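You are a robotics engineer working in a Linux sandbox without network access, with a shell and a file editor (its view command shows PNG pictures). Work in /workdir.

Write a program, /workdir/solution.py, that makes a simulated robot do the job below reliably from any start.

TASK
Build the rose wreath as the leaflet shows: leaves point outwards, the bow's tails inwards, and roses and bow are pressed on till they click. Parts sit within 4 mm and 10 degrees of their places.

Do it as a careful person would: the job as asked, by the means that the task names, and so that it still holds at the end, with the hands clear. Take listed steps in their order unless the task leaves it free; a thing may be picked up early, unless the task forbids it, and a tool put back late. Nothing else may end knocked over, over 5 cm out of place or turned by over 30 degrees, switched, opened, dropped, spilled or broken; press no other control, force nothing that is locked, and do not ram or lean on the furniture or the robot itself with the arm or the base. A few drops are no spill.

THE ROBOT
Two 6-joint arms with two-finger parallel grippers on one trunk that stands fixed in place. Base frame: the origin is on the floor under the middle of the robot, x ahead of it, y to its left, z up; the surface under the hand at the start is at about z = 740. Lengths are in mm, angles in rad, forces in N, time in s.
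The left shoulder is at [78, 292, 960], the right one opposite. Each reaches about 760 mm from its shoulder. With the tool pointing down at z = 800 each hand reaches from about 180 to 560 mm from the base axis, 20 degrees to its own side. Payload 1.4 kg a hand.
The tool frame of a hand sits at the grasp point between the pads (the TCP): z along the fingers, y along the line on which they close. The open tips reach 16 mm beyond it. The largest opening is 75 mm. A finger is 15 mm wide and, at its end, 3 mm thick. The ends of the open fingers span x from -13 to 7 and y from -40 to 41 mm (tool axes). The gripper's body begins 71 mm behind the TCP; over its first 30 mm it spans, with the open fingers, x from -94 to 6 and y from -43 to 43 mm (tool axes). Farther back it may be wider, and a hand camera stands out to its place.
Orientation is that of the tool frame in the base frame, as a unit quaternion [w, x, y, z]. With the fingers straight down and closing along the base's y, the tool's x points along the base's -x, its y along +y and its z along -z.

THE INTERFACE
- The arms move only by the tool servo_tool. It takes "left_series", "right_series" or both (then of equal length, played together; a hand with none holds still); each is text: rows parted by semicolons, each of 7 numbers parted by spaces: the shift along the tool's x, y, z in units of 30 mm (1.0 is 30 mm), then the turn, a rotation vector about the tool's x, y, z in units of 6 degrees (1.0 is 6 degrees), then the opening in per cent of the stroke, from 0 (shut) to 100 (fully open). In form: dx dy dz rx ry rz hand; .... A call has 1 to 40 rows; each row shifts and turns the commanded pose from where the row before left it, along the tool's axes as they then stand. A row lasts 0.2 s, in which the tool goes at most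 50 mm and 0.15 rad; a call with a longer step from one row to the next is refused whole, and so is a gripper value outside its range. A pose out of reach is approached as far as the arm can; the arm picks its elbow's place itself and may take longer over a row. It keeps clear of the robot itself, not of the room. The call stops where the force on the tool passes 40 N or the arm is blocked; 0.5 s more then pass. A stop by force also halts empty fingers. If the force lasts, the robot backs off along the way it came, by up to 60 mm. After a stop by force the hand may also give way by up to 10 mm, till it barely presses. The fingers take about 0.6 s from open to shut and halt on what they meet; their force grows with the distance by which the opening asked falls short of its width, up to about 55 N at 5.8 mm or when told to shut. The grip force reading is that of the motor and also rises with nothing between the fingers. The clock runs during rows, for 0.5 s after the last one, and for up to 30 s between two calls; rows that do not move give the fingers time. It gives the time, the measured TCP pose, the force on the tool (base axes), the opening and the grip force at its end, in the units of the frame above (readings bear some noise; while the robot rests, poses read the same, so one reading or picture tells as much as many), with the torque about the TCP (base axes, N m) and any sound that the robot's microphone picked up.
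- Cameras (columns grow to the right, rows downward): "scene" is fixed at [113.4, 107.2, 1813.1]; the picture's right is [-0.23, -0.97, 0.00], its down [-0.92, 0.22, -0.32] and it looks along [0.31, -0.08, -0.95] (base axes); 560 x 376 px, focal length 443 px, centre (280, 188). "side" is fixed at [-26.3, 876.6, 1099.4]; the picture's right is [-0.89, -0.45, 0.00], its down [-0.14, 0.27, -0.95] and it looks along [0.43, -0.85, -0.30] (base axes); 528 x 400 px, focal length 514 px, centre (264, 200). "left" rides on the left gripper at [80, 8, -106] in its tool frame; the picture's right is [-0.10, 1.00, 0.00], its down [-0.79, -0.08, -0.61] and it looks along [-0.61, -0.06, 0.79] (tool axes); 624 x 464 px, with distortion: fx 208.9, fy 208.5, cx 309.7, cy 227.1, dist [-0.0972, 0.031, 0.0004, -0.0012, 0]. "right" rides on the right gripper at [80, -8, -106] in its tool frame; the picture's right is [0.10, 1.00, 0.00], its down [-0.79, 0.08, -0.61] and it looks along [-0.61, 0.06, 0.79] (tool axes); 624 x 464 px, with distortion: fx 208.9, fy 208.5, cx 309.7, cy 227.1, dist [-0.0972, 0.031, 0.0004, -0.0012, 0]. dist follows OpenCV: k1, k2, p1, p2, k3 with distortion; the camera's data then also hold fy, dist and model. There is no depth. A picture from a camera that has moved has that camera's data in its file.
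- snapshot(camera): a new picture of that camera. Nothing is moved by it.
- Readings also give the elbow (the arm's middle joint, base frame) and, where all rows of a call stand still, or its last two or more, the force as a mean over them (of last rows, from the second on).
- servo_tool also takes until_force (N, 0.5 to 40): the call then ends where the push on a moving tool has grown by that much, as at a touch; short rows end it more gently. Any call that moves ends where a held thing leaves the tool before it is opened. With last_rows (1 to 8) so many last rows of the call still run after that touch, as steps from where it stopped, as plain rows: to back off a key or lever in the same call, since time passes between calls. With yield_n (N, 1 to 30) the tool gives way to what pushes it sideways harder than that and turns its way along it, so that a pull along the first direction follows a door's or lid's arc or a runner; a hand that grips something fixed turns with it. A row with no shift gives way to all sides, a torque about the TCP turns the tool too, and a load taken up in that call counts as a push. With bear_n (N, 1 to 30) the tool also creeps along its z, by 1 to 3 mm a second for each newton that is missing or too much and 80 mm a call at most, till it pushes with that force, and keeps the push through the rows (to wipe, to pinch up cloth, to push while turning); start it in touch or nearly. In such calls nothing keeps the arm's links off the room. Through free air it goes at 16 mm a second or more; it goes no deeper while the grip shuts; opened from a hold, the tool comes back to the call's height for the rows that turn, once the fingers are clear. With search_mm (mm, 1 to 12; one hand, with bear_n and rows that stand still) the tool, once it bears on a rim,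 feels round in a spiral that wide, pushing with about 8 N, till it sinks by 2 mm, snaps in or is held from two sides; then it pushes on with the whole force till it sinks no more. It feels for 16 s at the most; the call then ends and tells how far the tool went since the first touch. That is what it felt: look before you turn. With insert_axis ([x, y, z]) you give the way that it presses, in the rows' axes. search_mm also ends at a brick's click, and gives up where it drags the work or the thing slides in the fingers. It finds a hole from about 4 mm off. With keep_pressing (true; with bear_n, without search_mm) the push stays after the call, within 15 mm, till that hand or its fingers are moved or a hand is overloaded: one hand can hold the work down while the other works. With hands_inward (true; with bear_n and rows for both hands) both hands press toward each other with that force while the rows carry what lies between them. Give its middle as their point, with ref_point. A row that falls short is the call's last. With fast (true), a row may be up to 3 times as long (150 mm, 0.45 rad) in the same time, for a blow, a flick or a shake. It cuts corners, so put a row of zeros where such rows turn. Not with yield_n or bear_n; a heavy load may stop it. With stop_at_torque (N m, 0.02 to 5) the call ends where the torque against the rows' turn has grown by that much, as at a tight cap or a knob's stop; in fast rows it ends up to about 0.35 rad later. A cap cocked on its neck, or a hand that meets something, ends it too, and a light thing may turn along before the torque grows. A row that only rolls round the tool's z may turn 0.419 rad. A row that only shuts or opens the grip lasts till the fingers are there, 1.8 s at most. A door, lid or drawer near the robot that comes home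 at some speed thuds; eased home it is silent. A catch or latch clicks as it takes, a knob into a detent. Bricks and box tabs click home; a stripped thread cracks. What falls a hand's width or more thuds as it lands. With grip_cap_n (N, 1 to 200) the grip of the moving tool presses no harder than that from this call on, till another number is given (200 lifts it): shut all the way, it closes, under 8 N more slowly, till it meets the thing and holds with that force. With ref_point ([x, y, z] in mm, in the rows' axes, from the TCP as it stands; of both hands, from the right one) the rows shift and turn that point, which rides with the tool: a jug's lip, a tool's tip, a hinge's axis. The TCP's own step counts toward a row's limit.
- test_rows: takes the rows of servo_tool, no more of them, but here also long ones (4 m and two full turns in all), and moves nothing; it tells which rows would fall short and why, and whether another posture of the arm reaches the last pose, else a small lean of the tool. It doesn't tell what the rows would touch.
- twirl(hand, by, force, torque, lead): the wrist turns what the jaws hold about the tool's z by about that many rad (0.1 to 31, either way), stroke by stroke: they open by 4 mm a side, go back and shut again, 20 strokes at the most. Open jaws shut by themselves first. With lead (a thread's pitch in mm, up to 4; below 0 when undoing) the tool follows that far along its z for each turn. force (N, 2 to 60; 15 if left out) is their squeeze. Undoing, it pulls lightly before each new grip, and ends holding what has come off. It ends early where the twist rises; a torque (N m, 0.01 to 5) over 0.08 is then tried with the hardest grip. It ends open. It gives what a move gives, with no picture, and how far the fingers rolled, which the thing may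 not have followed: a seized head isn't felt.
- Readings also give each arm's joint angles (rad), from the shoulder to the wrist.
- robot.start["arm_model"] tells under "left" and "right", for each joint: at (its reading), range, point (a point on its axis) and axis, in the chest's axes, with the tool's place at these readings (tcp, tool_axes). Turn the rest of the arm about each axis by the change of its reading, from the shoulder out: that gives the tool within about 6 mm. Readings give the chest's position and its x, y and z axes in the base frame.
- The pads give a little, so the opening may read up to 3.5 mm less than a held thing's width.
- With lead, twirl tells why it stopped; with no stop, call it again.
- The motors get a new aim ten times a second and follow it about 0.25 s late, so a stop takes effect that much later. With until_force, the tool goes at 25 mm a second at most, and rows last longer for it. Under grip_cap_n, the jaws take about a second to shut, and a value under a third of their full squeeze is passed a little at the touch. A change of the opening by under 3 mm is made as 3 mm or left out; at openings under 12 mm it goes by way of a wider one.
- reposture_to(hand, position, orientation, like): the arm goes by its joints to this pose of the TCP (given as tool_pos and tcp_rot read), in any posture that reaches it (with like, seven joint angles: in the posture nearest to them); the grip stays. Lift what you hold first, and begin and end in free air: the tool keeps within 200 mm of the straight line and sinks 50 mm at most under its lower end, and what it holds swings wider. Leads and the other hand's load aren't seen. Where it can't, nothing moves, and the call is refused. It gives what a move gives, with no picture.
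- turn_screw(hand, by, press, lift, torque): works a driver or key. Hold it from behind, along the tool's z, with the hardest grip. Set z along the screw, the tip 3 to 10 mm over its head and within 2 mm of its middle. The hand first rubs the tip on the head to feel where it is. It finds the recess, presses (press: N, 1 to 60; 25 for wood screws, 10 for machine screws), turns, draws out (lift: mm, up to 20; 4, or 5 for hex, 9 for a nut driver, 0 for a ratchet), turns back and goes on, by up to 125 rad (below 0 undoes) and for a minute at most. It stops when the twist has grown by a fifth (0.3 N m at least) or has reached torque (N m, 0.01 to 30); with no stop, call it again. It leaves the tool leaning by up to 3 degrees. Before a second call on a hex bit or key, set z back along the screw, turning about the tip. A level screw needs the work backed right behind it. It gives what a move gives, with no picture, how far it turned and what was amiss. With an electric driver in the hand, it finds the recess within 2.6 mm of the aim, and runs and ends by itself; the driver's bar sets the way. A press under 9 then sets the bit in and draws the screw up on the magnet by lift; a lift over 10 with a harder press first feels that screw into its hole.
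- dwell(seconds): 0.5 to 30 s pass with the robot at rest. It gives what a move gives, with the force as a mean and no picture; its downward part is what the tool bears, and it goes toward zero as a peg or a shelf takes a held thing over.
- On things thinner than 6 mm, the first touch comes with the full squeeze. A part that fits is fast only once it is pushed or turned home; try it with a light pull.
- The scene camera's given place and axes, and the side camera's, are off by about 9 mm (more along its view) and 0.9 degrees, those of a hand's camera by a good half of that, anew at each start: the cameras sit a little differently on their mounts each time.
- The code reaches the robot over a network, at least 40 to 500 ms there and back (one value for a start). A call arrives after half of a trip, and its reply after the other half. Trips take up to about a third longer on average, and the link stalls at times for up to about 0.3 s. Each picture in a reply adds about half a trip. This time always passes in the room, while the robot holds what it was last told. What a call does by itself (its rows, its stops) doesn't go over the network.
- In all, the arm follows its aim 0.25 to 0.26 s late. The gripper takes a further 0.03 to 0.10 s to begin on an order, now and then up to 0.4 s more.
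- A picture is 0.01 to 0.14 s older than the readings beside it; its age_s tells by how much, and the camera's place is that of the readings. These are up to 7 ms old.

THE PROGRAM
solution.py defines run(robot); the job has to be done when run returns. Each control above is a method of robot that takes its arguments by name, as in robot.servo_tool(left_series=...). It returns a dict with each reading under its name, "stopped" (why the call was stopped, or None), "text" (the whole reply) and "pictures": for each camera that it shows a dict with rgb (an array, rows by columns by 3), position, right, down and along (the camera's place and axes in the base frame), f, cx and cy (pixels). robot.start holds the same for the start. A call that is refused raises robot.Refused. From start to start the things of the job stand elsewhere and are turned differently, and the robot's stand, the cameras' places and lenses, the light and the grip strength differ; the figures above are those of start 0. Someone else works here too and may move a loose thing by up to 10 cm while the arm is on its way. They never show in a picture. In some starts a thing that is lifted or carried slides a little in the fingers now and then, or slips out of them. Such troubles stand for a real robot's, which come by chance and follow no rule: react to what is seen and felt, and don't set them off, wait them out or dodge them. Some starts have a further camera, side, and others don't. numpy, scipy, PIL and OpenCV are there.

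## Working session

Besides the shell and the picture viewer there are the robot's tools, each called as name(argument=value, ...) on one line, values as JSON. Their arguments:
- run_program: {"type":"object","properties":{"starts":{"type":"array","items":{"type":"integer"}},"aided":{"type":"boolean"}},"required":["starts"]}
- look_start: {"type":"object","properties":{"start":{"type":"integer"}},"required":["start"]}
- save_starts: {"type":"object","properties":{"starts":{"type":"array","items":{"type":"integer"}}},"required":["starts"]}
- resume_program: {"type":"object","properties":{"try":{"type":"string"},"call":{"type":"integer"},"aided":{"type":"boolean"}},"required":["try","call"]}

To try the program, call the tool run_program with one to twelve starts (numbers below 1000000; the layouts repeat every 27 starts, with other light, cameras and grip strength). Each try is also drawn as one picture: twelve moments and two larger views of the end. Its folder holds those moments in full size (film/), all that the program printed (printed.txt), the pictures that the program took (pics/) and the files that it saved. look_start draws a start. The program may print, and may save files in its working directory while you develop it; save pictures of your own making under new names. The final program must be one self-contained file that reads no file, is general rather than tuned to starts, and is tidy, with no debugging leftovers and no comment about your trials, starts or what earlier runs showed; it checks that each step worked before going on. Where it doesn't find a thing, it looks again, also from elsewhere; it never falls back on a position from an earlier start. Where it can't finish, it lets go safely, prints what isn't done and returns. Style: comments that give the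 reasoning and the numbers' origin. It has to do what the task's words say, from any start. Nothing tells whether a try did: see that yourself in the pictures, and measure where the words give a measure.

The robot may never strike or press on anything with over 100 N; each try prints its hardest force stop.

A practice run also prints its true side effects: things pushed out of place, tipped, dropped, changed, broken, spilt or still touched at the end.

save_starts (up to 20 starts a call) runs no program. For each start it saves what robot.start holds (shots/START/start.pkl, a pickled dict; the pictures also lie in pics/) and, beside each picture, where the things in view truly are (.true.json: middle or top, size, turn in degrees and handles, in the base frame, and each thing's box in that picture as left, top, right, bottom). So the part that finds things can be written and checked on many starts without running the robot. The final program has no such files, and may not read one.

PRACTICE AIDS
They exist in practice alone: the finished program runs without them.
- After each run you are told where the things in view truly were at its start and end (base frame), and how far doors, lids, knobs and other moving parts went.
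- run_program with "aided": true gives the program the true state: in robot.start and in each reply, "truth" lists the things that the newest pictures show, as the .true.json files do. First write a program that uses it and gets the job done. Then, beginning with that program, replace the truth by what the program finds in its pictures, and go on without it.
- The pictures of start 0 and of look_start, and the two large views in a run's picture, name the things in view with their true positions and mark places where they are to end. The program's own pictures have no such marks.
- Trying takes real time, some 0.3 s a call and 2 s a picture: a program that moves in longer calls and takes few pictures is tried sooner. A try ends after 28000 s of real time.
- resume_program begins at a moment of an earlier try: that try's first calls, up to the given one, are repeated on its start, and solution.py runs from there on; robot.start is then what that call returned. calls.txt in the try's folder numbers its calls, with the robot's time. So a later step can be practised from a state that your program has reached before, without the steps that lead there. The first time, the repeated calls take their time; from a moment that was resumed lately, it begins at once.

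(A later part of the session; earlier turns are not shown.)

```bash
cd /workdir && cat src/h_bench.py src/i_wreath.py
```

```text
# ---------------------------------------------------------------- the bench: moving about and looking

class Part:
    """One of the sixteen parts; once it sits on an arc, its pose follows that arc's."""

    def __init__(self, kind, T):
        self.kind, self.shape, self.host, self.local = kind, SHAPES[kind], None, T
        self.seat, self.setbacks, self.pushes = None, 0, 0
        self.fumbles = 0  # failed attempts to take it up from where it lies
        self.failed = set()  # the arms and grips with which it could not be fitted
        self.stops = []  # the places where it has been put down
        self.missed = False  # whether the last picture on the way to it failed to show it

    @property
    def T(self):
        return self.local if self.host is None else self.host.T @ self.local

    @T.setter
    def T(self, T):
        self.local = T if self.host is None else inv(self.host.T) @ T

    @property
    def middle(self):
        return apply(self.T, self.shape.middle)


class Bench:
    """Both arms, and what is known of the table and the things on it."""

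    def __init__(self, robot):
        self.robot = robot
        self.arms = [Arm(robot, "left"), Arm(robot, "right")]
        self.parts, self.ground, self.calibration, self.scene_pose = [], Heights(), None, None
        self.lost = {}  # for each kind, the last part that was not where it had been
        # For each camera, the colour of the table and, once it is known, that of the boards.
        self.tints = {name: (View(robot.start["pictures"][name]).wood,) for name in ("scene", "left", "right")}

    def other(self, arm):
        return self.arms[arm is self.arms[0]]

    def nearest_arm(self, point):
        return min(self.arms, key=lambda arm: np.linalg.norm(arm.kin.foot - point[:2]))

    def things(self, *skipped):
        skipped += tuple(arm.load for arm in self.arms)
        return [(part.shape, part.T) for part in self.parts if part not in skipped]

    def around(self, point, *skipped, radius=190):
        return [(shape, T) for shape, T in self.things(*skipped) if np.linalg.norm(apply(T, shape.middle) - point) < radius]

    def heights(self, *skipped):
        return self.ground.including(self.things(*skipped))

    def airspace(self):
        """The heights for moving about: a part, 33 mm high, may lie anywhere, since things get moved unseen."""
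        return Heights(np.maximum(self.heights().top, np.minimum(self.ground.top, BOARD_TOP) + 33))

    # ---- moving

    def route(self, arm, goal, heights, balls=None):
        """A free way to a pose, as legs of postures; if there is no direct one, the arm draws in on the way."""
        direct = self.hop(arm, arm.tool, goal, heights, balls)
        for turn in (0, 0.6, -0.6) if direct is None else ():
            hub = pose(rot_z(turn) @ TOOL_DOWN, [*arm.kin.foot + 230 * rot_z(turn)[:2, 0], 930])
            second = self.hop(arm, hub, goal, heights, balls)
            first = second and self.hop(arm, arm.tool, hub, heights, balls)
            if first:
                return first + second
        return direct

    def hop(self, arm, start, goal, heights, balls):
        """The lowest free way between two poses: up, across with the joints turning evenly, and down."""
        seat, width = arm.seat(), max(arm.width, arm.opening * 0.75)
        least = min(-0.04, arm.room(start) - 0.01, arm.room(goal) - 0.01)
        low, high = sorted((start[2, 3], goal[2, 3]))
        for level in (low, high, *(high + rise for rise in (12, 25, 40, 60, 90, 130, 190))):
            first, last = (self.raised(arm, T, level) for T in (start, goal))
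            ends = arm.kin.inverse(inv(seat) @ np.array([first, last]))
            if not arm.kin.reaches(ends[1]):
                continue
            count = int(np.abs((ends[1] - ends[0]) * [1, 1, 1, 0.8, 0.6, 0.6]).max() / 0.04) + 1
            swept = np.array([seat @ arm.kin.forward(q) for q in np.linspace(*ends, 2 * (count // 2) + 3)])
            even = swept.copy()
            even[:, 2, 3] = np.linspace(first[2, 3], last[2, 3], len(even))
            for across in (even, swept):
                # The tool strays by about a centimetre on the move; the ends may lie closer than that beside something tall.
                free = heights.free(across, width, 12, 7)
                if level > high + 30:
                    close = np.linalg.norm(across[:, None, :3, 3] - across[[0, -1], :3, 3], axis=2).min(1) < 40
                    free[close] = heights.free(across[close], width, -4, 7)
                if arm.room(across).min() > least and free.all() and (not arm.load or heights.clears(across @ arm.hold, arm.load.shape.sparse, 14, 8).all()):
                    legs = [(start, first, line(start, first, 25)), (first, last, across[2::2]), (last, goal, line(last, goal, 25))]
                    legs = [arm.posture(leg) for A, B, leg in legs if gap(A, B)[0] + 100 * gap(A, B)[1] > 1]
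                    berth = balls and min(30, apart(arm_balls(arm, arm.q), balls) - 12)
                    if not balls or all(apart(arm_balls(arm, q), balls) > berth for leg in legs for q in leg):
                        return legs
        return None

    def raised(self, arm, T, level):
        """A pose lifted to a level; an arm that is nearly stretched out draws in as it rises."""
        rise, inward = max(0, level - T[2, 3]), unit(np.r_[arm.kin.foot - T[:2, 3], 0])
        options = np.array([shifted(T, rise * (UP + share * inward)) for share in (0, 0.25, 0.5, 0.8)])
        return options[np.minimum(arm.room(options), min(0, arm.room(T) - 0.01)).argmax()]

    def back_off(self, arm, heights, balls):
        """Rise out of a tight place, away from the other arm."""
        options = [line(arm.tool, shifted(arm.tool, 45.0 * way), 15) for way in grid([-2, -1, 0, 1, 2], [-2, -1, 0, 1, 2], [1, 2])]
        gaps = [min(apart(arm_balls(arm, q), balls) for q in arm.posture(path[2::2]))
                if arm.room(path[-1]) > 0 and heights.free(path[2:], arm.width).all() else -np.inf for path in options]
        if max(gaps) > min(30, apart(arm_balls(arm, arm.q), balls)):
            arm.go(options[np.argmax(gaps)][-1], step=20)

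    def travel(self, arm, goal):
        """Bring an arm to a pose; the other one first makes way, unless it holds a part."""
        other, heights = self.other(arm), self.airspace()
        if not other.load and goal is not arm.parking:
            with contextlib.suppress(Trouble):
                self.park(other)
        balls = arm_balls(other, other.q)
        legs = self.route(arm, goal, heights, balls)
        if legs is None:
            self.back_off(arm, heights, balls)
            legs = self.route(arm, goal, heights, balls)
        if legs is None:
            raise Trouble("no free way for the %s arm" % arm.side)
        for leg in legs:
            arm.follow(leg, rest=1)

    def park(self, arm):
        other = self.other(arm)
        if gap(arm.tool, arm.parking)[0] > 40:
            if not other.load and self.route(arm, arm.parking, self.airspace(), arm_balls(other, other.q)) is None:
                self.travel(other, other.parking)
            self.travel(arm, arm.parking)

    # ---- looking

    def snap(self, arm, learn=False):
        """A picture by a hand's camera; the boards' edges in it can refine the calibration."""
        reply = self.robot.snapshot(camera=arm.side)
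        picture = reply["pictures"][arm.side]
        arm.note(camera_pose(picture) @ inv(arm.mount))
        view = View(picture, arm.camera(arm.q, arm.slack)[0], *self.tints[arm.side])
        view.arm, view.q, view.slack, view.width = arm, arm.q, arm.slack, arm.width
        view = view.behind([(hand_shape(round(each.width)), each.tool) for each in self.arms])
        if learn:
            self.calibration.measure(view.behind(self.things()))
            self.calibration.solve(1)
            view.T = arm.camera(arm.q, arm.slack)[0]
        note(self, view, reply)  #DEV
        return view

    def overview(self):
        """A picture by the scene camera, with both arms out of its way."""
        for arm in self.arms:
            self.park(arm)
        return View(self.robot.snapshot(camera="scene")["pictures"]["scene"], self.scene_pose, *self.tints["scene"])

    def viewpoints(self, arm, targets, distances, wish, heights, ahead):
        """Free poses from which the camera sees some points, the best first.

        wish gives the cost of each direction to look from, and ahead the postures that the other arm is going to take."""
        target, other, sightlines = targets.mean(0), self.other(arm), self.heights()
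        R = leaning(arm, target, grid(np.arange(-0.5, 1.3, 0.2), np.arange(-0.9, 0.91, 0.3), np.arange(-1.8, 1.9, 0.36)))
        # The fingers hide the lower half of the picture; these directions lie in the upper one.
        sights = [distance * unit(np.array([a, b, 1.0])) for distance in distances for a in (-0.3, -0.12) for b in (-0.5, 0, 0.5)]
        T = np.concatenate([stack(R, target - R @ (arm.eye[:3, 3] + sight)) for sight in sights])
        T = T[arm.room(T) > 0.06]
        T = T[heights.free(T, 75, 20, 12)]
        if not len(T):
            return
        eyes, postures = (T @ arm.eye)[:, :3, 3], arm.posture(T)
        rays = targets[:, None] + (eyes[:, None] - targets)[:, :, None] * np.linspace(0.2, 1, 12)[:, None]
        blocked = rays[..., 2] < sightlines.under(rays, 4)
        balls = arm_balls(other, other.q)
        if other.load:  # the balls are made smaller, as what they hold has gaps
            blocked |= (np.linalg.norm(rays[..., None, :] - balls[0][1:], axis=-1) < 0.75 * balls[1][1:]).any(-1)
        hidden = blocked.any(2).mean(1)
        costs = wish(unit(eyes - target)) + np.linalg.norm(eyes - target, axis=1) / 250 + 0.08 * np.abs(postures - arm.q).max(1) + 4 * hidden
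        claimed = [np.concatenate(column) for column in zip(balls, *(arm_balls(other, q) for q in ahead))]
        for i in np.argsort(costs):
            if hidden[i] < 0.65 and (not other.load or apart(arm_balls(arm, postures[i]), claimed) > 28):
                self.last = costs[i], hidden[i], np.linalg.norm(eyes[i] - target), unit(eyes[i] - target)  #DEV
                yield T[i]

    def stand(self, targets, wish, arms, distances=(165, 215, 290), ahead=()):
        """Bring the first of some arms that can see some points to its viewpoint, and give that arm."""
        heights = self.airspace()
        for arm in arms:
            other = self.other(arm)
            for T in itertools.islice(self.viewpoints(arm, np.reshape(targets, (-1, 3)), distances, wish, heights, ahead), 0, 24, 4):
                if self.route(arm, T, heights, other.load and arm_balls(other, other.q)) is not None:
                    self.travel(arm, T)
                    return arm
        raise Trouble("no viewpoint")

    def close_views(self, point, count=2, earlier=()):
        """Pictures of a point from steeply above, and then from other sides.

        A leaf may show edge on in the first two; the later ones are by either arm, and never quite the same twice."""
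        arm, views = self.nearest_arm(point), list(earlier)
        for number in range(len(views), len(views) + count):
            had = unit(np.reshape([view.T[:3, 3] - point for view in views], (-1, 3)))
            height, weight = (0.9, 3) if number == 0 else (0.65, 1) if number == 1 else (RANDOM.uniform(0.35, 0.8), 3)
            wish = lambda ways: 3 * np.maximum(ways @ had.T - 0.6, 0).sum(1) + weight * np.abs(ways[:, 2] - height)
            arms = [self.other(arm), arm] if number > 1 and RANDOM.random() < 0.5 else [arm, self.other(arm)]
            views.append(self.snap(self.stand(point, wish, arms), learn=True))
        return views[len(earlier):]

    # ---- getting to know the table

    def calibrate(self):
        """Find the two boards from above, learn the arms' errors from pictures of them, and map the table."""
        for arm in self.arms:
            arm.errors = Arm.USUAL.copy()
            arm.swing(arm.parking)
        scene, turns = self.overview(), np.arange(-24, 25, 2) * DEG
        first = find_board(scene, (280, -560), (620, 680), turns)[1]
        sides = ((-620, first[1] - 380), (first[1] + 380, 740))  # the gap between the boards is wider than the wreath
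        second = max((find_board(scene, (280, low), (620, high), turns) for low, high in sides if low < high), key=lambda found: found[0])[1]
        boards = sorted((first, second), key=lambda place: -place[1])
        self.calibration, views = Calibration(self.arms, boards), []
        for arm, own in zip(self.arms, boards):
            for between_boards, distance, roll, out, side in Calibration.POSTURES:
                target = np.r_[np.mean(boards, 0)[:2] if between_boards else own[:2], TABLE]
                R = leaning(arm, target, grid(out + np.arange(0, 0.8, 0.1), [side * arm.sign], [roll * arm.sign]))
                T = stack(R, target - R @ (arm.eye[:3, 3] + distance * np.array([-0.2, 0, 0.98])))
                for reachable in T[arm.room(T) > 0.1][:1]:
                    arm.swing(reachable)
                    views.append(self.snap(arm))
            arm.swing(arm.parking)
            views.append(self.snap(arm))
        self.calibration.start(views)
        boards = self.calibration.boards
        guesses = [Guess(BOARD, lying(place), loose(1e-3, 1e-5), [scene], trust=on_top) for place in boards]
        fit(guesses, (12, 8, 5, 3, 2, 2), [loose(12, 0.016)])
        scene.T = self.scene_pose = guesses[0].views[0].T
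        points = np.vstack([apply(lying(place, BOARD_TOP), at_height(grid(*[np.arange(-100, 101, 8)] * 2), 0)) for place in boards])
        for name, own in (("scene", [scene]), *((arm.side, [view for view in views if view.arm is arm]) for arm in self.arms)):
            board = np.median(np.concatenate([view.board_tints(points) for view in own]))
            self.tints[name] = np.median([view.wood for view in own], 0), board
            for view in own:
                view.board = board
        self.ground = map_table([scene] + views, boards)
        for arm in self.arms:  # no picture shows the table under a parked hand, but there is room, as the hand is there
            under = self.ground.within(arm.parking[:3, 3], 200)
            self.ground.top[under] = np.minimum(self.ground.top, np.maximum(Heights().top, arm.parking[2, 3] - 60))[under]
        return [scene] + views

    def missing(self):
        return [kind for kind, count in STOCK.items() for _ in range(count - sum(part.kind == kind for part in self.parts))]

    def recount(self, views):
        """Find missing parts in some pictures; whatever is doubtful in them gets a closer look."""
        find_parts(views, self.ground, self.things, self.missing, self.close_views, lambda kind, T: self.parts.append(Part(kind, T)))

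    def hunt(self):
        """Look all over the table for missing parts."""
        views, boards = [self.overview()], self.calibration.boards
        for y in np.linspace(boards[0, 1] + 130, boards[1, 1] - 190, 4):
            for x in boards[:, 0].mean() + np.array([-130, 170]):
                point = np.array([x, y, BOARD_TOP]) + np.r_[RANDOM.uniform(-30, 30, 2), 0]
                with contextlib.suppress(Trouble):
                    views.append(self.snap(self.stand(point, lambda ways: 3 - 3 * ways[:, 2], [self.nearest_arm(point)], (270, 330)), learn=True))
        self.recount(views)

    def inspect(self, part, hints=()):
        """Measure a loose part's pose from near by, and give the pictures; if it is not there any more, look for it."""
        views = self.close_views(part.middle)
        for last in (False, True):
            near = [view.behind(self.around(part.middle, part)) for view in views]
            quality, _, T = search([part.kind], part.middle, 25 if last else 12, near, self.heights(part), [part.T, *hints])
            mark(views, "look %.2f" % quality, (part.kind, T))  #DEV
            if quality > (FOUND if last else SURE):
                part.T = T
                return views
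            if not last:
                views += self.close_views(part.middle, 2, views)
        self.parts.remove(part)
        self.lost[part.kind] = part
        self.recount(views)
        raise Trouble("the %s is not where it was" % NAMES[part.kind])
# ---------------------------------------------------------------- the wreath

# The leaves' tips reach to 133 mm from the ring's middle; more is cleared, as the ring slides while it is built.
WREATH_RADIUS, PLACE_RADIUS = 135.0, 146.0
# The middles of the dovetail (towards the quarter before) and of the socket (towards the next one), on an arc.
# A joint can be pulled 2 mm apart; they coincide when it is half way.
JOINTS = {way: pose(rot_z(45 * way * DEG), [*polar(RING_MID, 45 * way, 0.5 * way - 6), 0]) for way in (-1, 1)}
JOINT_PLAY = loose([0.4, 0.7, 0.3], [0.01, 0.01, 0.02])


class Seat:
    """Where one part belongs: its quarter of the ring, counted anticlockwise from the loop, and its pose on that arc."""

    def __init__(self, kind, quarter, radius=None, degrees=0.0):
        self.kind, self.quarter, self.degrees, self.part = kind, quarter, degrees, None
        self.access = None  # the arm that filled it, that arm's opening, and its tool's pose from here
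        self.local = np.eye(4) if radius is None else pose(rot_z(degrees * DEG), [*polar(radius, degrees), RING_TOP])


def leaflet():
    """The leaflet's steps.  A leaf's x points outwards; so does the bow's, which turns its tails inwards."""
    plain = (1, 2, 3)
    return {"the looped arc": [Seat("looped", 0)],
            "the two side arcs": [Seat("plain", 1), Seat("plain", 3)],
            "the last arc": [Seat("plain", 2)],
            "the five leaves": [Seat("leaf", 0, SLOT_RADIUS, angle) for angle in SLOTS["looped"]]
            + [Seat("leaf", quarter, SLOT_RADIUS) for quarter in plain],
            "the orange roses": [Seat("orange", quarter, RING_MID, PEGS["plain"][0]) for quarter in plain],
            "the white roses": [Seat("white", quarter, RING_MID, PEGS["plain"][1]) for quarter in plain],
            "the bow": [Seat("bow", 0, RING_MID)]}


def flattened(T):
    return lying([*T[:2, 3], heading_of(T)])


def sharp_edged(points):
    """On a dressed arc, the petals' outline is less exact than the rest."""
    return np.where(points[:, 2] > PEG_TOP + 0.1, 0.3, 1)


def distances(part, places):
    """How near a part comes to each of some places on the table."""
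    return np.linalg.norm(apply(part.T, part.shape.sparse)[:, None, :2] - places, axis=2).min(0)


class Wreath:
    """What has been built so far, and where it lies."""

    def __init__(self, bench):
        self.bench, self.steps, self.site = bench, leaflet(), None
        self.seats = sum(self.steps.values(), [])

    @property
    def arcs(self):
        return {seat.quarter: seat.part for seat in self.seats if seat.part and seat.kind in ARCS}

    @property
    def frame(self):
        return self.arcs[0].T if self.arcs else self.site

    def undone(self):
        return [name for name, seats in self.steps.items() if not all(seat.part for seat in seats)]

    def neighbours(self, quarter):
        return {way: self.arcs[(quarter + way) % 4] for way in (-1, 1) if (quarter + way) % 4 in self.arcs}

    def place(self, seat):
        """A seat's pose; that of an arc follows from its neighbours."""
        if seat.kind not in ARCS and seat.quarter in self.arcs:
            return self.arcs[seat.quarter].T @ seat.local
        options = [arc.T @ JOINTS[-way] @ inv(JOINTS[way]) for way, arc in self.neighbours(seat.quarter).items()]
        options = options or [self.frame @ pose(rot_z(seat.quarter * np.pi / 2))]
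        return between(options[0], options[-1], 0.5) @ seat.local

    def holds(self, seat, T):
        """Whether a part with this pose sits in a seat, with some of the allowed 4 mm and 10 degrees to spare."""
        middle, place = pose(None, SHAPES[seat.kind].middle), self.place(seat)
        say("    holds", seat.kind, seat.quarter, (inv(place @ middle) @ T @ middle)[:3, 3], rotvec((inv(place) @ T)[:3, :3]) / DEG)  #DEV
        if seat.kind in ARCS:
            # The looped arc may lie anywhere near the place that was chosen, and an arc can swing by 3 degrees in a joint.
            joints = [gap(T @ JOINTS[way], arc.T @ JOINTS[-way]) for way, arc in self.neighbours(seat.quarter).items()]
            flat = tilt_of(T) < 3 * DEG and abs((T @ middle)[2, 3] - TABLE - middle[2, 3]) < 3.2
            return flat and gap(T, place)[0] < 12 and all(distance < 3.2 and angle < 5 * DEG for distance, angle in joints)
        distance, angle = gap(T @ middle, place @ middle)
        return distance < 3.2 and (tilt_of(T) if seat.kind in ROSES else angle) < 8 * DEG

    def fill(self, seat, part):
        T = part.T
        seat.part, part.seat, part.host = part, seat, None if seat.kind in ARCS else self.arcs[seat.quarter]
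        part.T = flattened(T) if seat.kind in ARCS else T

    def empty(self, seat):
        part, T = seat.part, seat.part.T
        seat.part = part.seat = part.host = None
        part.T = T

    def choose_site(self):
        """A place between the boards, well within both arms' reach, from which few parts have to be cleared away."""
        boards, ground = self.bench.calibration.boards, self.bench.ground
        places = grid(np.arange(350, boards[:, 0].mean() + 70, 6), np.arange(boards[1, 1], boards[0, 1], 6))
        # An arm serves all seats well from up to 440 mm, and not at all from 500 mm.
        stretches = np.sort(np.maximum(cdist(places, [arm.kin.foot for arm in self.bench.arms]) - 430, 0), 1)
        # A finger at the ring's outside needs 119 mm to a board; an arc that overhangs the table's edge would tip when pressed.
        crowded, overhanging = 119 - Heights(ground.top, True).room(places, TABLE), RING_OUT + 8 - ground.room(places, TABLE)
        costs = stretches @ [0.2, 0.04] + 0.5 * np.maximum(crowded, 0) + np.maximum(overhanging, 0)
        for part in self.bench.parts:
            costs += (part.kind != "looped") * (distances(part, places) < PLACE_RADIUS) * (1 + 2 * part.setbacks)
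        self.site = lying([*places[costs.argmin()], 0])

    def fit_ring(self, views, part, T, spread, reaches, expected):
        """Fit a part and the arcs together; gives the part's guess, the arcs' poses and the share of their outline that is found.

        The last camera is taken as exact, so that everything comes out as that arm reckons, whatever its small errors."""
        bench, middle = self.bench, self.frame[:3, 3]
        arcs = {quarter: arc for quarter, arc in self.arcs.items() if arc is not part}
        roses = [seat for seat in self.seats if seat.kind in ROSES and seat.part not in (None, part)]
        views = [view.behind(bench.around(middle, part, *arcs.values(), *(seat.part for seat in roses), radius=240)) for view in views]
        ring = [(dressed(arc.kind, tuple((seat.kind, seat.degrees) for seat in roses if seat.quarter == quarter)), arc.T) for quarter, arc in arcs.items()]
        # One arc on another makes no edge to go by.
        hiding = ring if part.kind in ARCS else [(seat.part.shape, seat.part.T) for seat in roses]
        guesses = [Guess(part.shape, T, spread, [view.behind(hiding) for view in views], expected=expected)]
        for number, (shape, known) in enumerate(ring):
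            others = [view.behind([(part.shape, T)] + ring[:number] + ring[number + 1:]) for view in views]
            guesses.append(Guess(shape, flattened(known), loose([4, 4, 1.5], [0.005, 0.005, 0.04]), others, middle, sharp_edged))
        numbers = {quarter: number + 1 for number, quarter in enumerate(arcs)}
        ties = [(numbers[k], numbers[(k + 1) % 4], JOINTS[1], JOINTS[-1], JOINT_PLAY) for k in numbers if (k + 1) % 4 in numbers]
        fit(guesses, reaches, [loose(2, 0.004)] * (len(views) - 1) + [loose(0.01, 1e-5)], ties)
        share = sum(guess.met.sum() for guess in guesses[1:]) / max(sum(guess.shown.sum() for guess in guesses[1:]), 10) if arcs else 1
        moved = [twist(arc.T, guess.T, arc.middle)[[0, 1, 2]].round(1) for arc, guess in zip(arcs.values(), guesses[1:])]  #DEV
        say("    measure", (twist(T, guesses[0].T, apply(T, part.shape.middle)) / ([1] * 3 + [DEG] * 3)), guesses[0].met.round(), guesses[0].shown.round(), "ring %.2f" % share, *moved)  #DEV
        mark(guesses[0].views, "measure", (part.kind, guesses[0].T), *[(arc.kind, guess.T) for arc, guess in zip(arcs.values(), guesses[1:])])  #DEV
        return guesses[0], {arc: guess.T for arc, guess in zip(arcs.values(), guesses[1:])}, share

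    def shift(self, poses, move=np.eye(4)):
        for arc, T in poses.items():
            arc.T = move @ T

    def measure(self, views, part, T, spread, reaches, expected=None):
        """Measure a part against the ring, and bring the ring up to date, also where it has slid as a whole."""
        best, known = self.fit_ring(views, part, T, spread, reaches, expected), {arc: arc.T for arc in self.arcs.values()}
        if best[2] < 0.5:
            for move in self.slides([view.behind([(part.shape, T)]) for view in views]):
                self.shift(known, move)
                best = max(best, self.fit_ring(views, part, T, spread, ROUGH, expected), key=lambda fitted: fitted[2])
            self.shift(known)
        if best[2] < 0.4:
            raise Trouble("the wreath is not seen")
        self.shift(best[1])
        return best[0]

    def slides(self, views):
        """Moves that the wreath may have made, going by its colours; these tell little of its turn."""
        middle, best, spread = self.frame[:3, 3], np.zeros((1, 3)), np.array([50, 50, 0.2])
        for blur in (8, 5, 3, 1.5, 0):
            trials = best[RANDOM.integers(len(best), size=1500)] + RANDOM.normal(size=(1500, 3)) * spread
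            R = Rotation.from_rotvec(np.outer(trials[:, 2], UP)).as_matrix()
            moves = stack(R, middle - R @ middle + trials * [1, 1, 0])
            scores = sum(cover(seat.part.shape, views, middle, blur)(moves @ seat.part.T) for seat in self.seats if seat.part)
            best, spread = trials[np.argsort(0.2 * np.abs(trials[:, 2]) - scores)[:10]], spread / 2.5
        return [nudge(np.eye(4), np.r_[best[0, :2], 0, 0, 0, best[0, 2] + turn * DEG], middle) for turn in (0, -5, 5, -10, 10)]

    def confirm(self, seat, part, views):
        """Whether some pictures show a part in a seat; the first fit may only serve to find the ring."""
        for _ in range(2):
            guess = self.measure(views, part, self.place(seat), loose(2, 0.06), ROUGH)
            if guess.best_share > 0.35 and self.holds(seat, guess.T):
                part.T = flattened(guess.T) if part.kind in ARCS else guess.T
                return True
        return False
```

```bash
cd /workdir && cat src/j_fitting.py
```

```text
# ---------------------------------------------------------------- fitting one part

def slip(arm, size):
    """The covariance of a held part's move: it mostly slides between the pads, or turns about the line on which they close."""
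    M = freedoms(arm.tool @ pose(None, [0, 0, 8]), apply(arm.tool @ arm.hold, arm.load.shape.middle))
    return M @ loose([size, size / 2, size], np.array([0.03, 0.06, 0.03]) * size) @ M.T


def held_pose(arm, views):
    """The held part's guess; if it is not where it was in the fingers, other poses are tried."""
    shape, expected, best = arm.load.shape, arm.tool @ arm.anchor, None
    for attempt, move in enumerate(RANDOM.multivariate_normal(np.zeros(6), slip(arm, 4.5), 30)):
        T = nudge(expected, move, apply(expected, shape.middle)) if attempt else arm.tool @ arm.hold
        guess = Guess(shape, T, slip(arm, 4 if attempt else 1.5), views, expected=expected)
        fit([guess], ROUGH)
        guess.worth = guess.share * guess.met.sum() * (1 if attempt else 1.25)  # a slip needs clear evidence
        best = max(best or guess, guess, key=lambda each: each.worth)
        if attempt in (0, 10, 20) and best.best_share > (0.6 if attempt == 0 else 0.5):
            break
    say("    held", attempt, twist(arm.tool @ arm.hold, best.T, apply(best.T, shape.middle)) / ([1] * 3 + [DEG] * 3), best.met.round(), best.shown.round())  #DEV
    mark(views, "held %.2f" % best.share, (arm.load.kind, best.T))  #DEV
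    return best


def screened(ways, point, screens):
    """For each direction, whether one of some points stands in the way of seeing a point from there."""
    rays = screens - point
    grazing = np.sqrt(np.maximum((rays ** 2).sum(1) - 4.5 ** 2, 0))  # for a line of sight that passes 4.5 mm beside
    return np.concatenate([(some @ rays.T > grazing).any(1) for some in batches(ways, 300)])


def offsets(count, spacing):
    """Aims for one attempt after another: the middle twice, then a spiral round it."""
    numbers = np.maximum(np.arange(count) - 1, 0)
    return spacing * np.sqrt(numbers)[:, None] * np.c_[np.cos(2.4 * numbers), np.sin(2.4 * numbers), 0 * numbers]


def leaf_tilt(side, share=1.0):
    """A leaf goes in with its blades raised and one side down, so that a corner of its tab leads."""
    return rot_y(-20 * DEG * share) @ rot_x(20 * DEG * share * side)


class Fitting:
    """Brings a held part into its seat.  The arm can place it to a millimetre or so, which the fits only just allow;
    so both cameras measure it against the ring before each attempt, and its depth afterwards tells whether it went in."""

    def __init__(self, wreath, arm, seat):
        self.wreath, self.bench, self.arm, self.seat = wreath, wreath.bench, arm, seat
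        self.part, self.witness = arm.load, None

    @property
    def now(self):
        return self.arm.tool @ self.arm.hold

    def go(self, T, within=None, step=4.0, touching=False):
        self.arm.go(T @ inv(self.arm.hold), within, step, touching)

    def arrive(self, T, points, later, force=0):
        """Carry the part to a pose over its seat, and have the other hand's camera watch some points of it from the side.

        That hand keeps clear of the part's later poses, of the command that presses it, and of the way back."""
        bench, arm, shape = self.bench, self.arm, self.part.shape
        bench.travel(arm, T @ inv(arm.hold))
        tools = np.array(later) @ inv(arm.hold)
        ahead = list(arm.posture(np.array([*tools, tools[-1] @ pose(None, [0, 0, -APPROACH])])))
        ahead.append(ahead[-2] + arm.strain(T[:3, 3], -force * UP))
        body = shape.sparse[np.linalg.norm(shape.sparse[:, None] - points, axis=2).min(1) > 16]
        screens = np.vstack([apply(T, body), apply(arm.tool, hand_shape(round(arm.width)).sparse)])
        watched, seated = apply(T, points), apply(self.wreath.place(self.seat), points)
        own = unit((arm.tool @ arm.eye)[:3, 3] - seated.mean(0))

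        def wish(ways):
            return 2.5 * ((ways @ own) ** 2 + np.abs(ways[:, 2] - 0.5) + 2 * np.mean([screened(ways, point, screens) for point in watched], 0))

        with contextlib.suppress(Trouble):  # one camera will do if it must
            self.witness = bench.stand(np.vstack([seated + 8 * UP, seated + 28 * UP]), wish, [bench.other(arm)], (215, 255, 290, 330, 390), ahead)
        say("   witness", *(np.round(x, 1) for x in (bench.last if self.witness else [])), "own", own)  #DEV
        self.gauge(1.5, ROUGH)
        arm.anchor = arm.hold

    def views(self):
        return [self.bench.snap(arm) for arm in (self.witness, self.arm) if arm]

    def gauge(self, doubt=0.7, reaches=FINE):
        """Measure the ring, and the part in the fingers, where it may have slid from its anchor by so many mm.

        Were the anchor moved each time, the part would creep along whichever way the pictures tell the least of."""
        arm, views, place = self.arm, self.views(), self.wreath.place(self.seat)
        guess = self.wreath.measure(views, self.part, self.now, slip(arm, doubt), reaches, arm.tool @ arm.anchor)
        if gap(place, self.wreath.place(self.seat))[0] > 20:
            raise Trouble("the wreath has been moved")
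        slipped = guess.surprise > 3.5
        if guess.best_share < 0.45:
            T = held_pose(arm, guess.views).T
            slipped = gap(T, guess.T)[0] > 2
            guess = self.wreath.measure(views, self.part, T, slip(arm, 1.5), ROUGH) if slipped else guess
        if guess.best_share < 0.3:
            raise Trouble("the %s is not seen in the fingers" % NAMES[self.part.kind])
        arm.hold = inv(arm.tool) @ guess.T
        say("      off anchor", twist(arm.tool @ arm.anchor, guess.T, guess.pivot) / ([1] * 3 + [DEG] * 3), "%.1f" % guess.surprise, slipped)  #DEV
        if slipped:
            arm.anchor = arm.hold

    def lower(self, target, point, above, below):
        """Sink a point of the part through its place in a pose, from some mm above to some mm below; target gives that pose."""
        arm = self.arm

        def miss():
            """Sideways from the way down, and in height."""
            way, offset = arm.swoop(apply(self.now, point)), apply(self.now, point) - apply(target(), point)
            return np.linalg.norm(offset - way * offset[2] / way[2]), offset[2]

        def start(height):
            way = arm.swoop(apply(target(), point))
            return shifted(target(), way * height / way[2]) @ inv(arm.hold)

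        arm.go(start(above + 1), 1.2, 4)
        self.gauge()
        arm.go(start(above), 0.6, 4, done=lambda: miss()[0] < 0.45 and -0.8 < miss()[1] - above < 2 and arm.near(start(above), 2))
        say("   over %.1f %.1f" % miss())  #DEV
        arm.sink(apply(self.now, point), miss()[1] + below)

    # ---- arcs

    def arc_pose(self, heights, pinned, offset):
        """The pose with its two joints at these heights over their places, one of them exactly over its own."""
        place, neighbours = self.wreath.place(self.seat), self.wreath.neighbours(self.seat.quarter)
        ends = {way: (neighbours[way].T @ JOINTS[-way] if way in neighbours else place @ JOINTS[way])[:3, 3] + heights[way] * UP for way in JOINTS}
        chord, own = unit(ends[1] - ends[-1]), (JOINTS[1] - JOINTS[-1])[:3, 3]
        R = rot_z(np.arctan2(chord[1], chord[0])) @ rot_y(-np.arcsin(chord[2])) @ rot_z(-np.arctan2(own[1], own[0]))
        return pose(R, ends[pinned] + offset - R @ JOINTS[pinned][:3, 3])

    def join_arc(self):
        """Lower the arc half way into one joint after the other, then right down.  An end that waits is kept clear by a tilt."""
        ways = waiting = list(self.wreath.neighbours(self.seat.quarter))
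        joint = lambda way: self.wreath.neighbours(self.seat.quarter)[way].T @ JOINTS[-way]
        height = lambda way: (self.now @ JOINTS[way] - joint(way))[2, 3] - RING_TOP
        place = self.wreath.place(self.seat)
        self.arrive(shifted(place, 28 * UP), np.array([JOINTS[way][:3, 3] + RING_TOP * UP for way in ways]), [place])
        for offset in offsets(5 + 4 * len(ways), 0.6):
            way = waiting[0]
            offset = offset - 0.5 * way * joint(way)[:3, 1]  # the dovetail is chamfered, but the arcs' ends are not
            heights = {way: RING_TOP - 0.5, -way: RING_TOP + (8 if -way in waiting else -8 if -way in ways else -0.5)}
            self.lower(lambda: self.arc_pose(heights, way, offset), JOINTS[way][:3, 3], 2.7, 5.3)
            self.gauge(1.0, ROUGH)
            say("   arc down", way, offset[:2], *[(inv(joint(w)) @ self.now @ JOINTS[w])[:3, 3] for w in ways], self.arm.force)  #DEV
            if -3.3 < height(way) < -1.6:  # on top of its neighbour it stays higher than this
                self.arm.sink((self.now @ JOINTS[way])[:3, 3], 4)
                self.gauge(1.0, ROUGH)
                say("   arc more", *[(inv(joint(w)) @ self.now @ JOINTS[w])[:3, 3] for w in ways], self.arm.force)  #DEV
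            waiting = [each for each in ways if height(each) > -3.3]
            if not waiting:
                return self.go(self.arc_pose({-1: -1, 1: -1}, way, 0), step=2, touching=True)
        raise Trouble("the arc does not go into its joint")

    # ---- leaves

    def plant_leaf(self, side):
        """The tab has only half a millimetre of play.  Tilted, its lowest corner finds the slot from 1.5 mm off,
        slides down into the slot's own corner and sinks by 3 mm; only then is it raised upright."""
        arm, mirror = self.arm, np.array([1, side, 1])
        corner, slot_corner = np.array([-1.2, -2.95 * side, -TAB]), np.array([-1.75, -3.55 * side, 0])

        def at(x, y, z, share=1.0):
            R = leaf_tilt(side, share)
            return self.wreath.place(self.seat) @ pose(R, slot_corner + mirror * [x, y, z] - R @ corner)

        def where():
            return (apply(inv(self.wreath.place(self.seat)) @ self.now, corner) - slot_corner) * mirror

        def push(force, *poses, onset=-1.0):
            """More than some 4 N would turn the leaf in the fingers; much more than 1 N sideways would drag it out again."""
            path = np.vstack([line(A @ inv(arm.hold), B @ inv(arm.hold), 0.8) for A, B in zip((self.now,) + poses, poses)])
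            strain = arm.strain(apply(self.now, corner), self.wreath.place(self.seat)[:3, :3] @ (mirror * force))
            arm.follow(arm.posture(path) + np.outer(ramp(np.arange(1, len(path) + 1) / len(path), onset, onset + 0.5), strain), touching=True)
            self.gauge(1.0, ROUGH)
            say("   leaf", force, where())  #DEV
            return where()

        self.arrive(at(2, 3.6, 18), np.array([[0, 0, -8.0], [0, 0, -2]]), [at(0, 0, -3), at(0, 0, -5, 0.5), at(0, 0, -TAB, 0)])
        for aim in offsets(10, 0.8) + [1.5, 2.1, -0.5]:
            self.lower(lambda: at(*aim), corner, 3, 3)
            x, y, z = where()
            say("   leaf over", aim[:2], where())  #DEV
            for force in (0.45, 0.8, 1.2):
                if -2.6 < z < 0.2 + 2 * (force < 0.5) and -1 < x < 3.8:
                    x, y, z = push([-0.45, -force, -1.8], at(x - 0.5, y - 1.5, z - 1.5))
            if z < -1.5:
                x, y, z = push([-0.2, -0.2, -2], *(at(x - 0.25 * k, y - 0.25 * k, z - 0.7 * k, 1 - k / 3) for k in (1, 2, 3)))
            for force in (1, 1.5, 2, 2.5):
                if -9 < z < -3:
                    x, y, z = push([0, 0, -force], at(x, y, -TAB - 1, 0), onset=0.5)
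            if z < -7:
                return
            self.go(shifted(self.now, (5 - z) * UP))
        raise Trouble("the leaf does not go into its slot")

    # ---- roses and bow

    def press_on(self, T):
        """Set the socket on the peg, where it sinks to a detent 2 mm short of home, and press till it clicks."""
        host = self.wreath.arcs[self.seat.quarter]
        local = inv(host.T) @ T
        at = lambda offset: shifted(host.T @ local, offset)
        height = lambda: (self.now - at(0))[2, 3]
        self.arrive(at(40 * UP), np.array([[0, 0, 3.0]]), [T], 32)  # from this height the hand's own camera still sees the peg
        self.arm.clicked = False
        for offset in offsets(7, 0.8):
            self.lower(lambda: at(offset + 6.5 * UP), np.zeros(3), 3.5, 4.5)
            say("   peg down", offset[:2], (self.now - at(0))[:3, 3], self.arm.force)  #DEV
            if 4.5 < height() < 6:  # on top of the peg it stays at 7 mm; this may be the socket's mouth
                self.arm.press(self.now[:3, 3], (6,))
                say("   peg pushed", (self.now - at(0))[:3, 3])  #DEV
            if height() <= 4.5:
                self.arm.press(self.now[:3, 3], (8, 14, 20, 26, 32))  # a push fit takes up to 30 N, and the robot stops at 40
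            if self.arm.clicked:
                return
        raise Trouble("the %s does not click on" % NAMES[self.part.kind])
```

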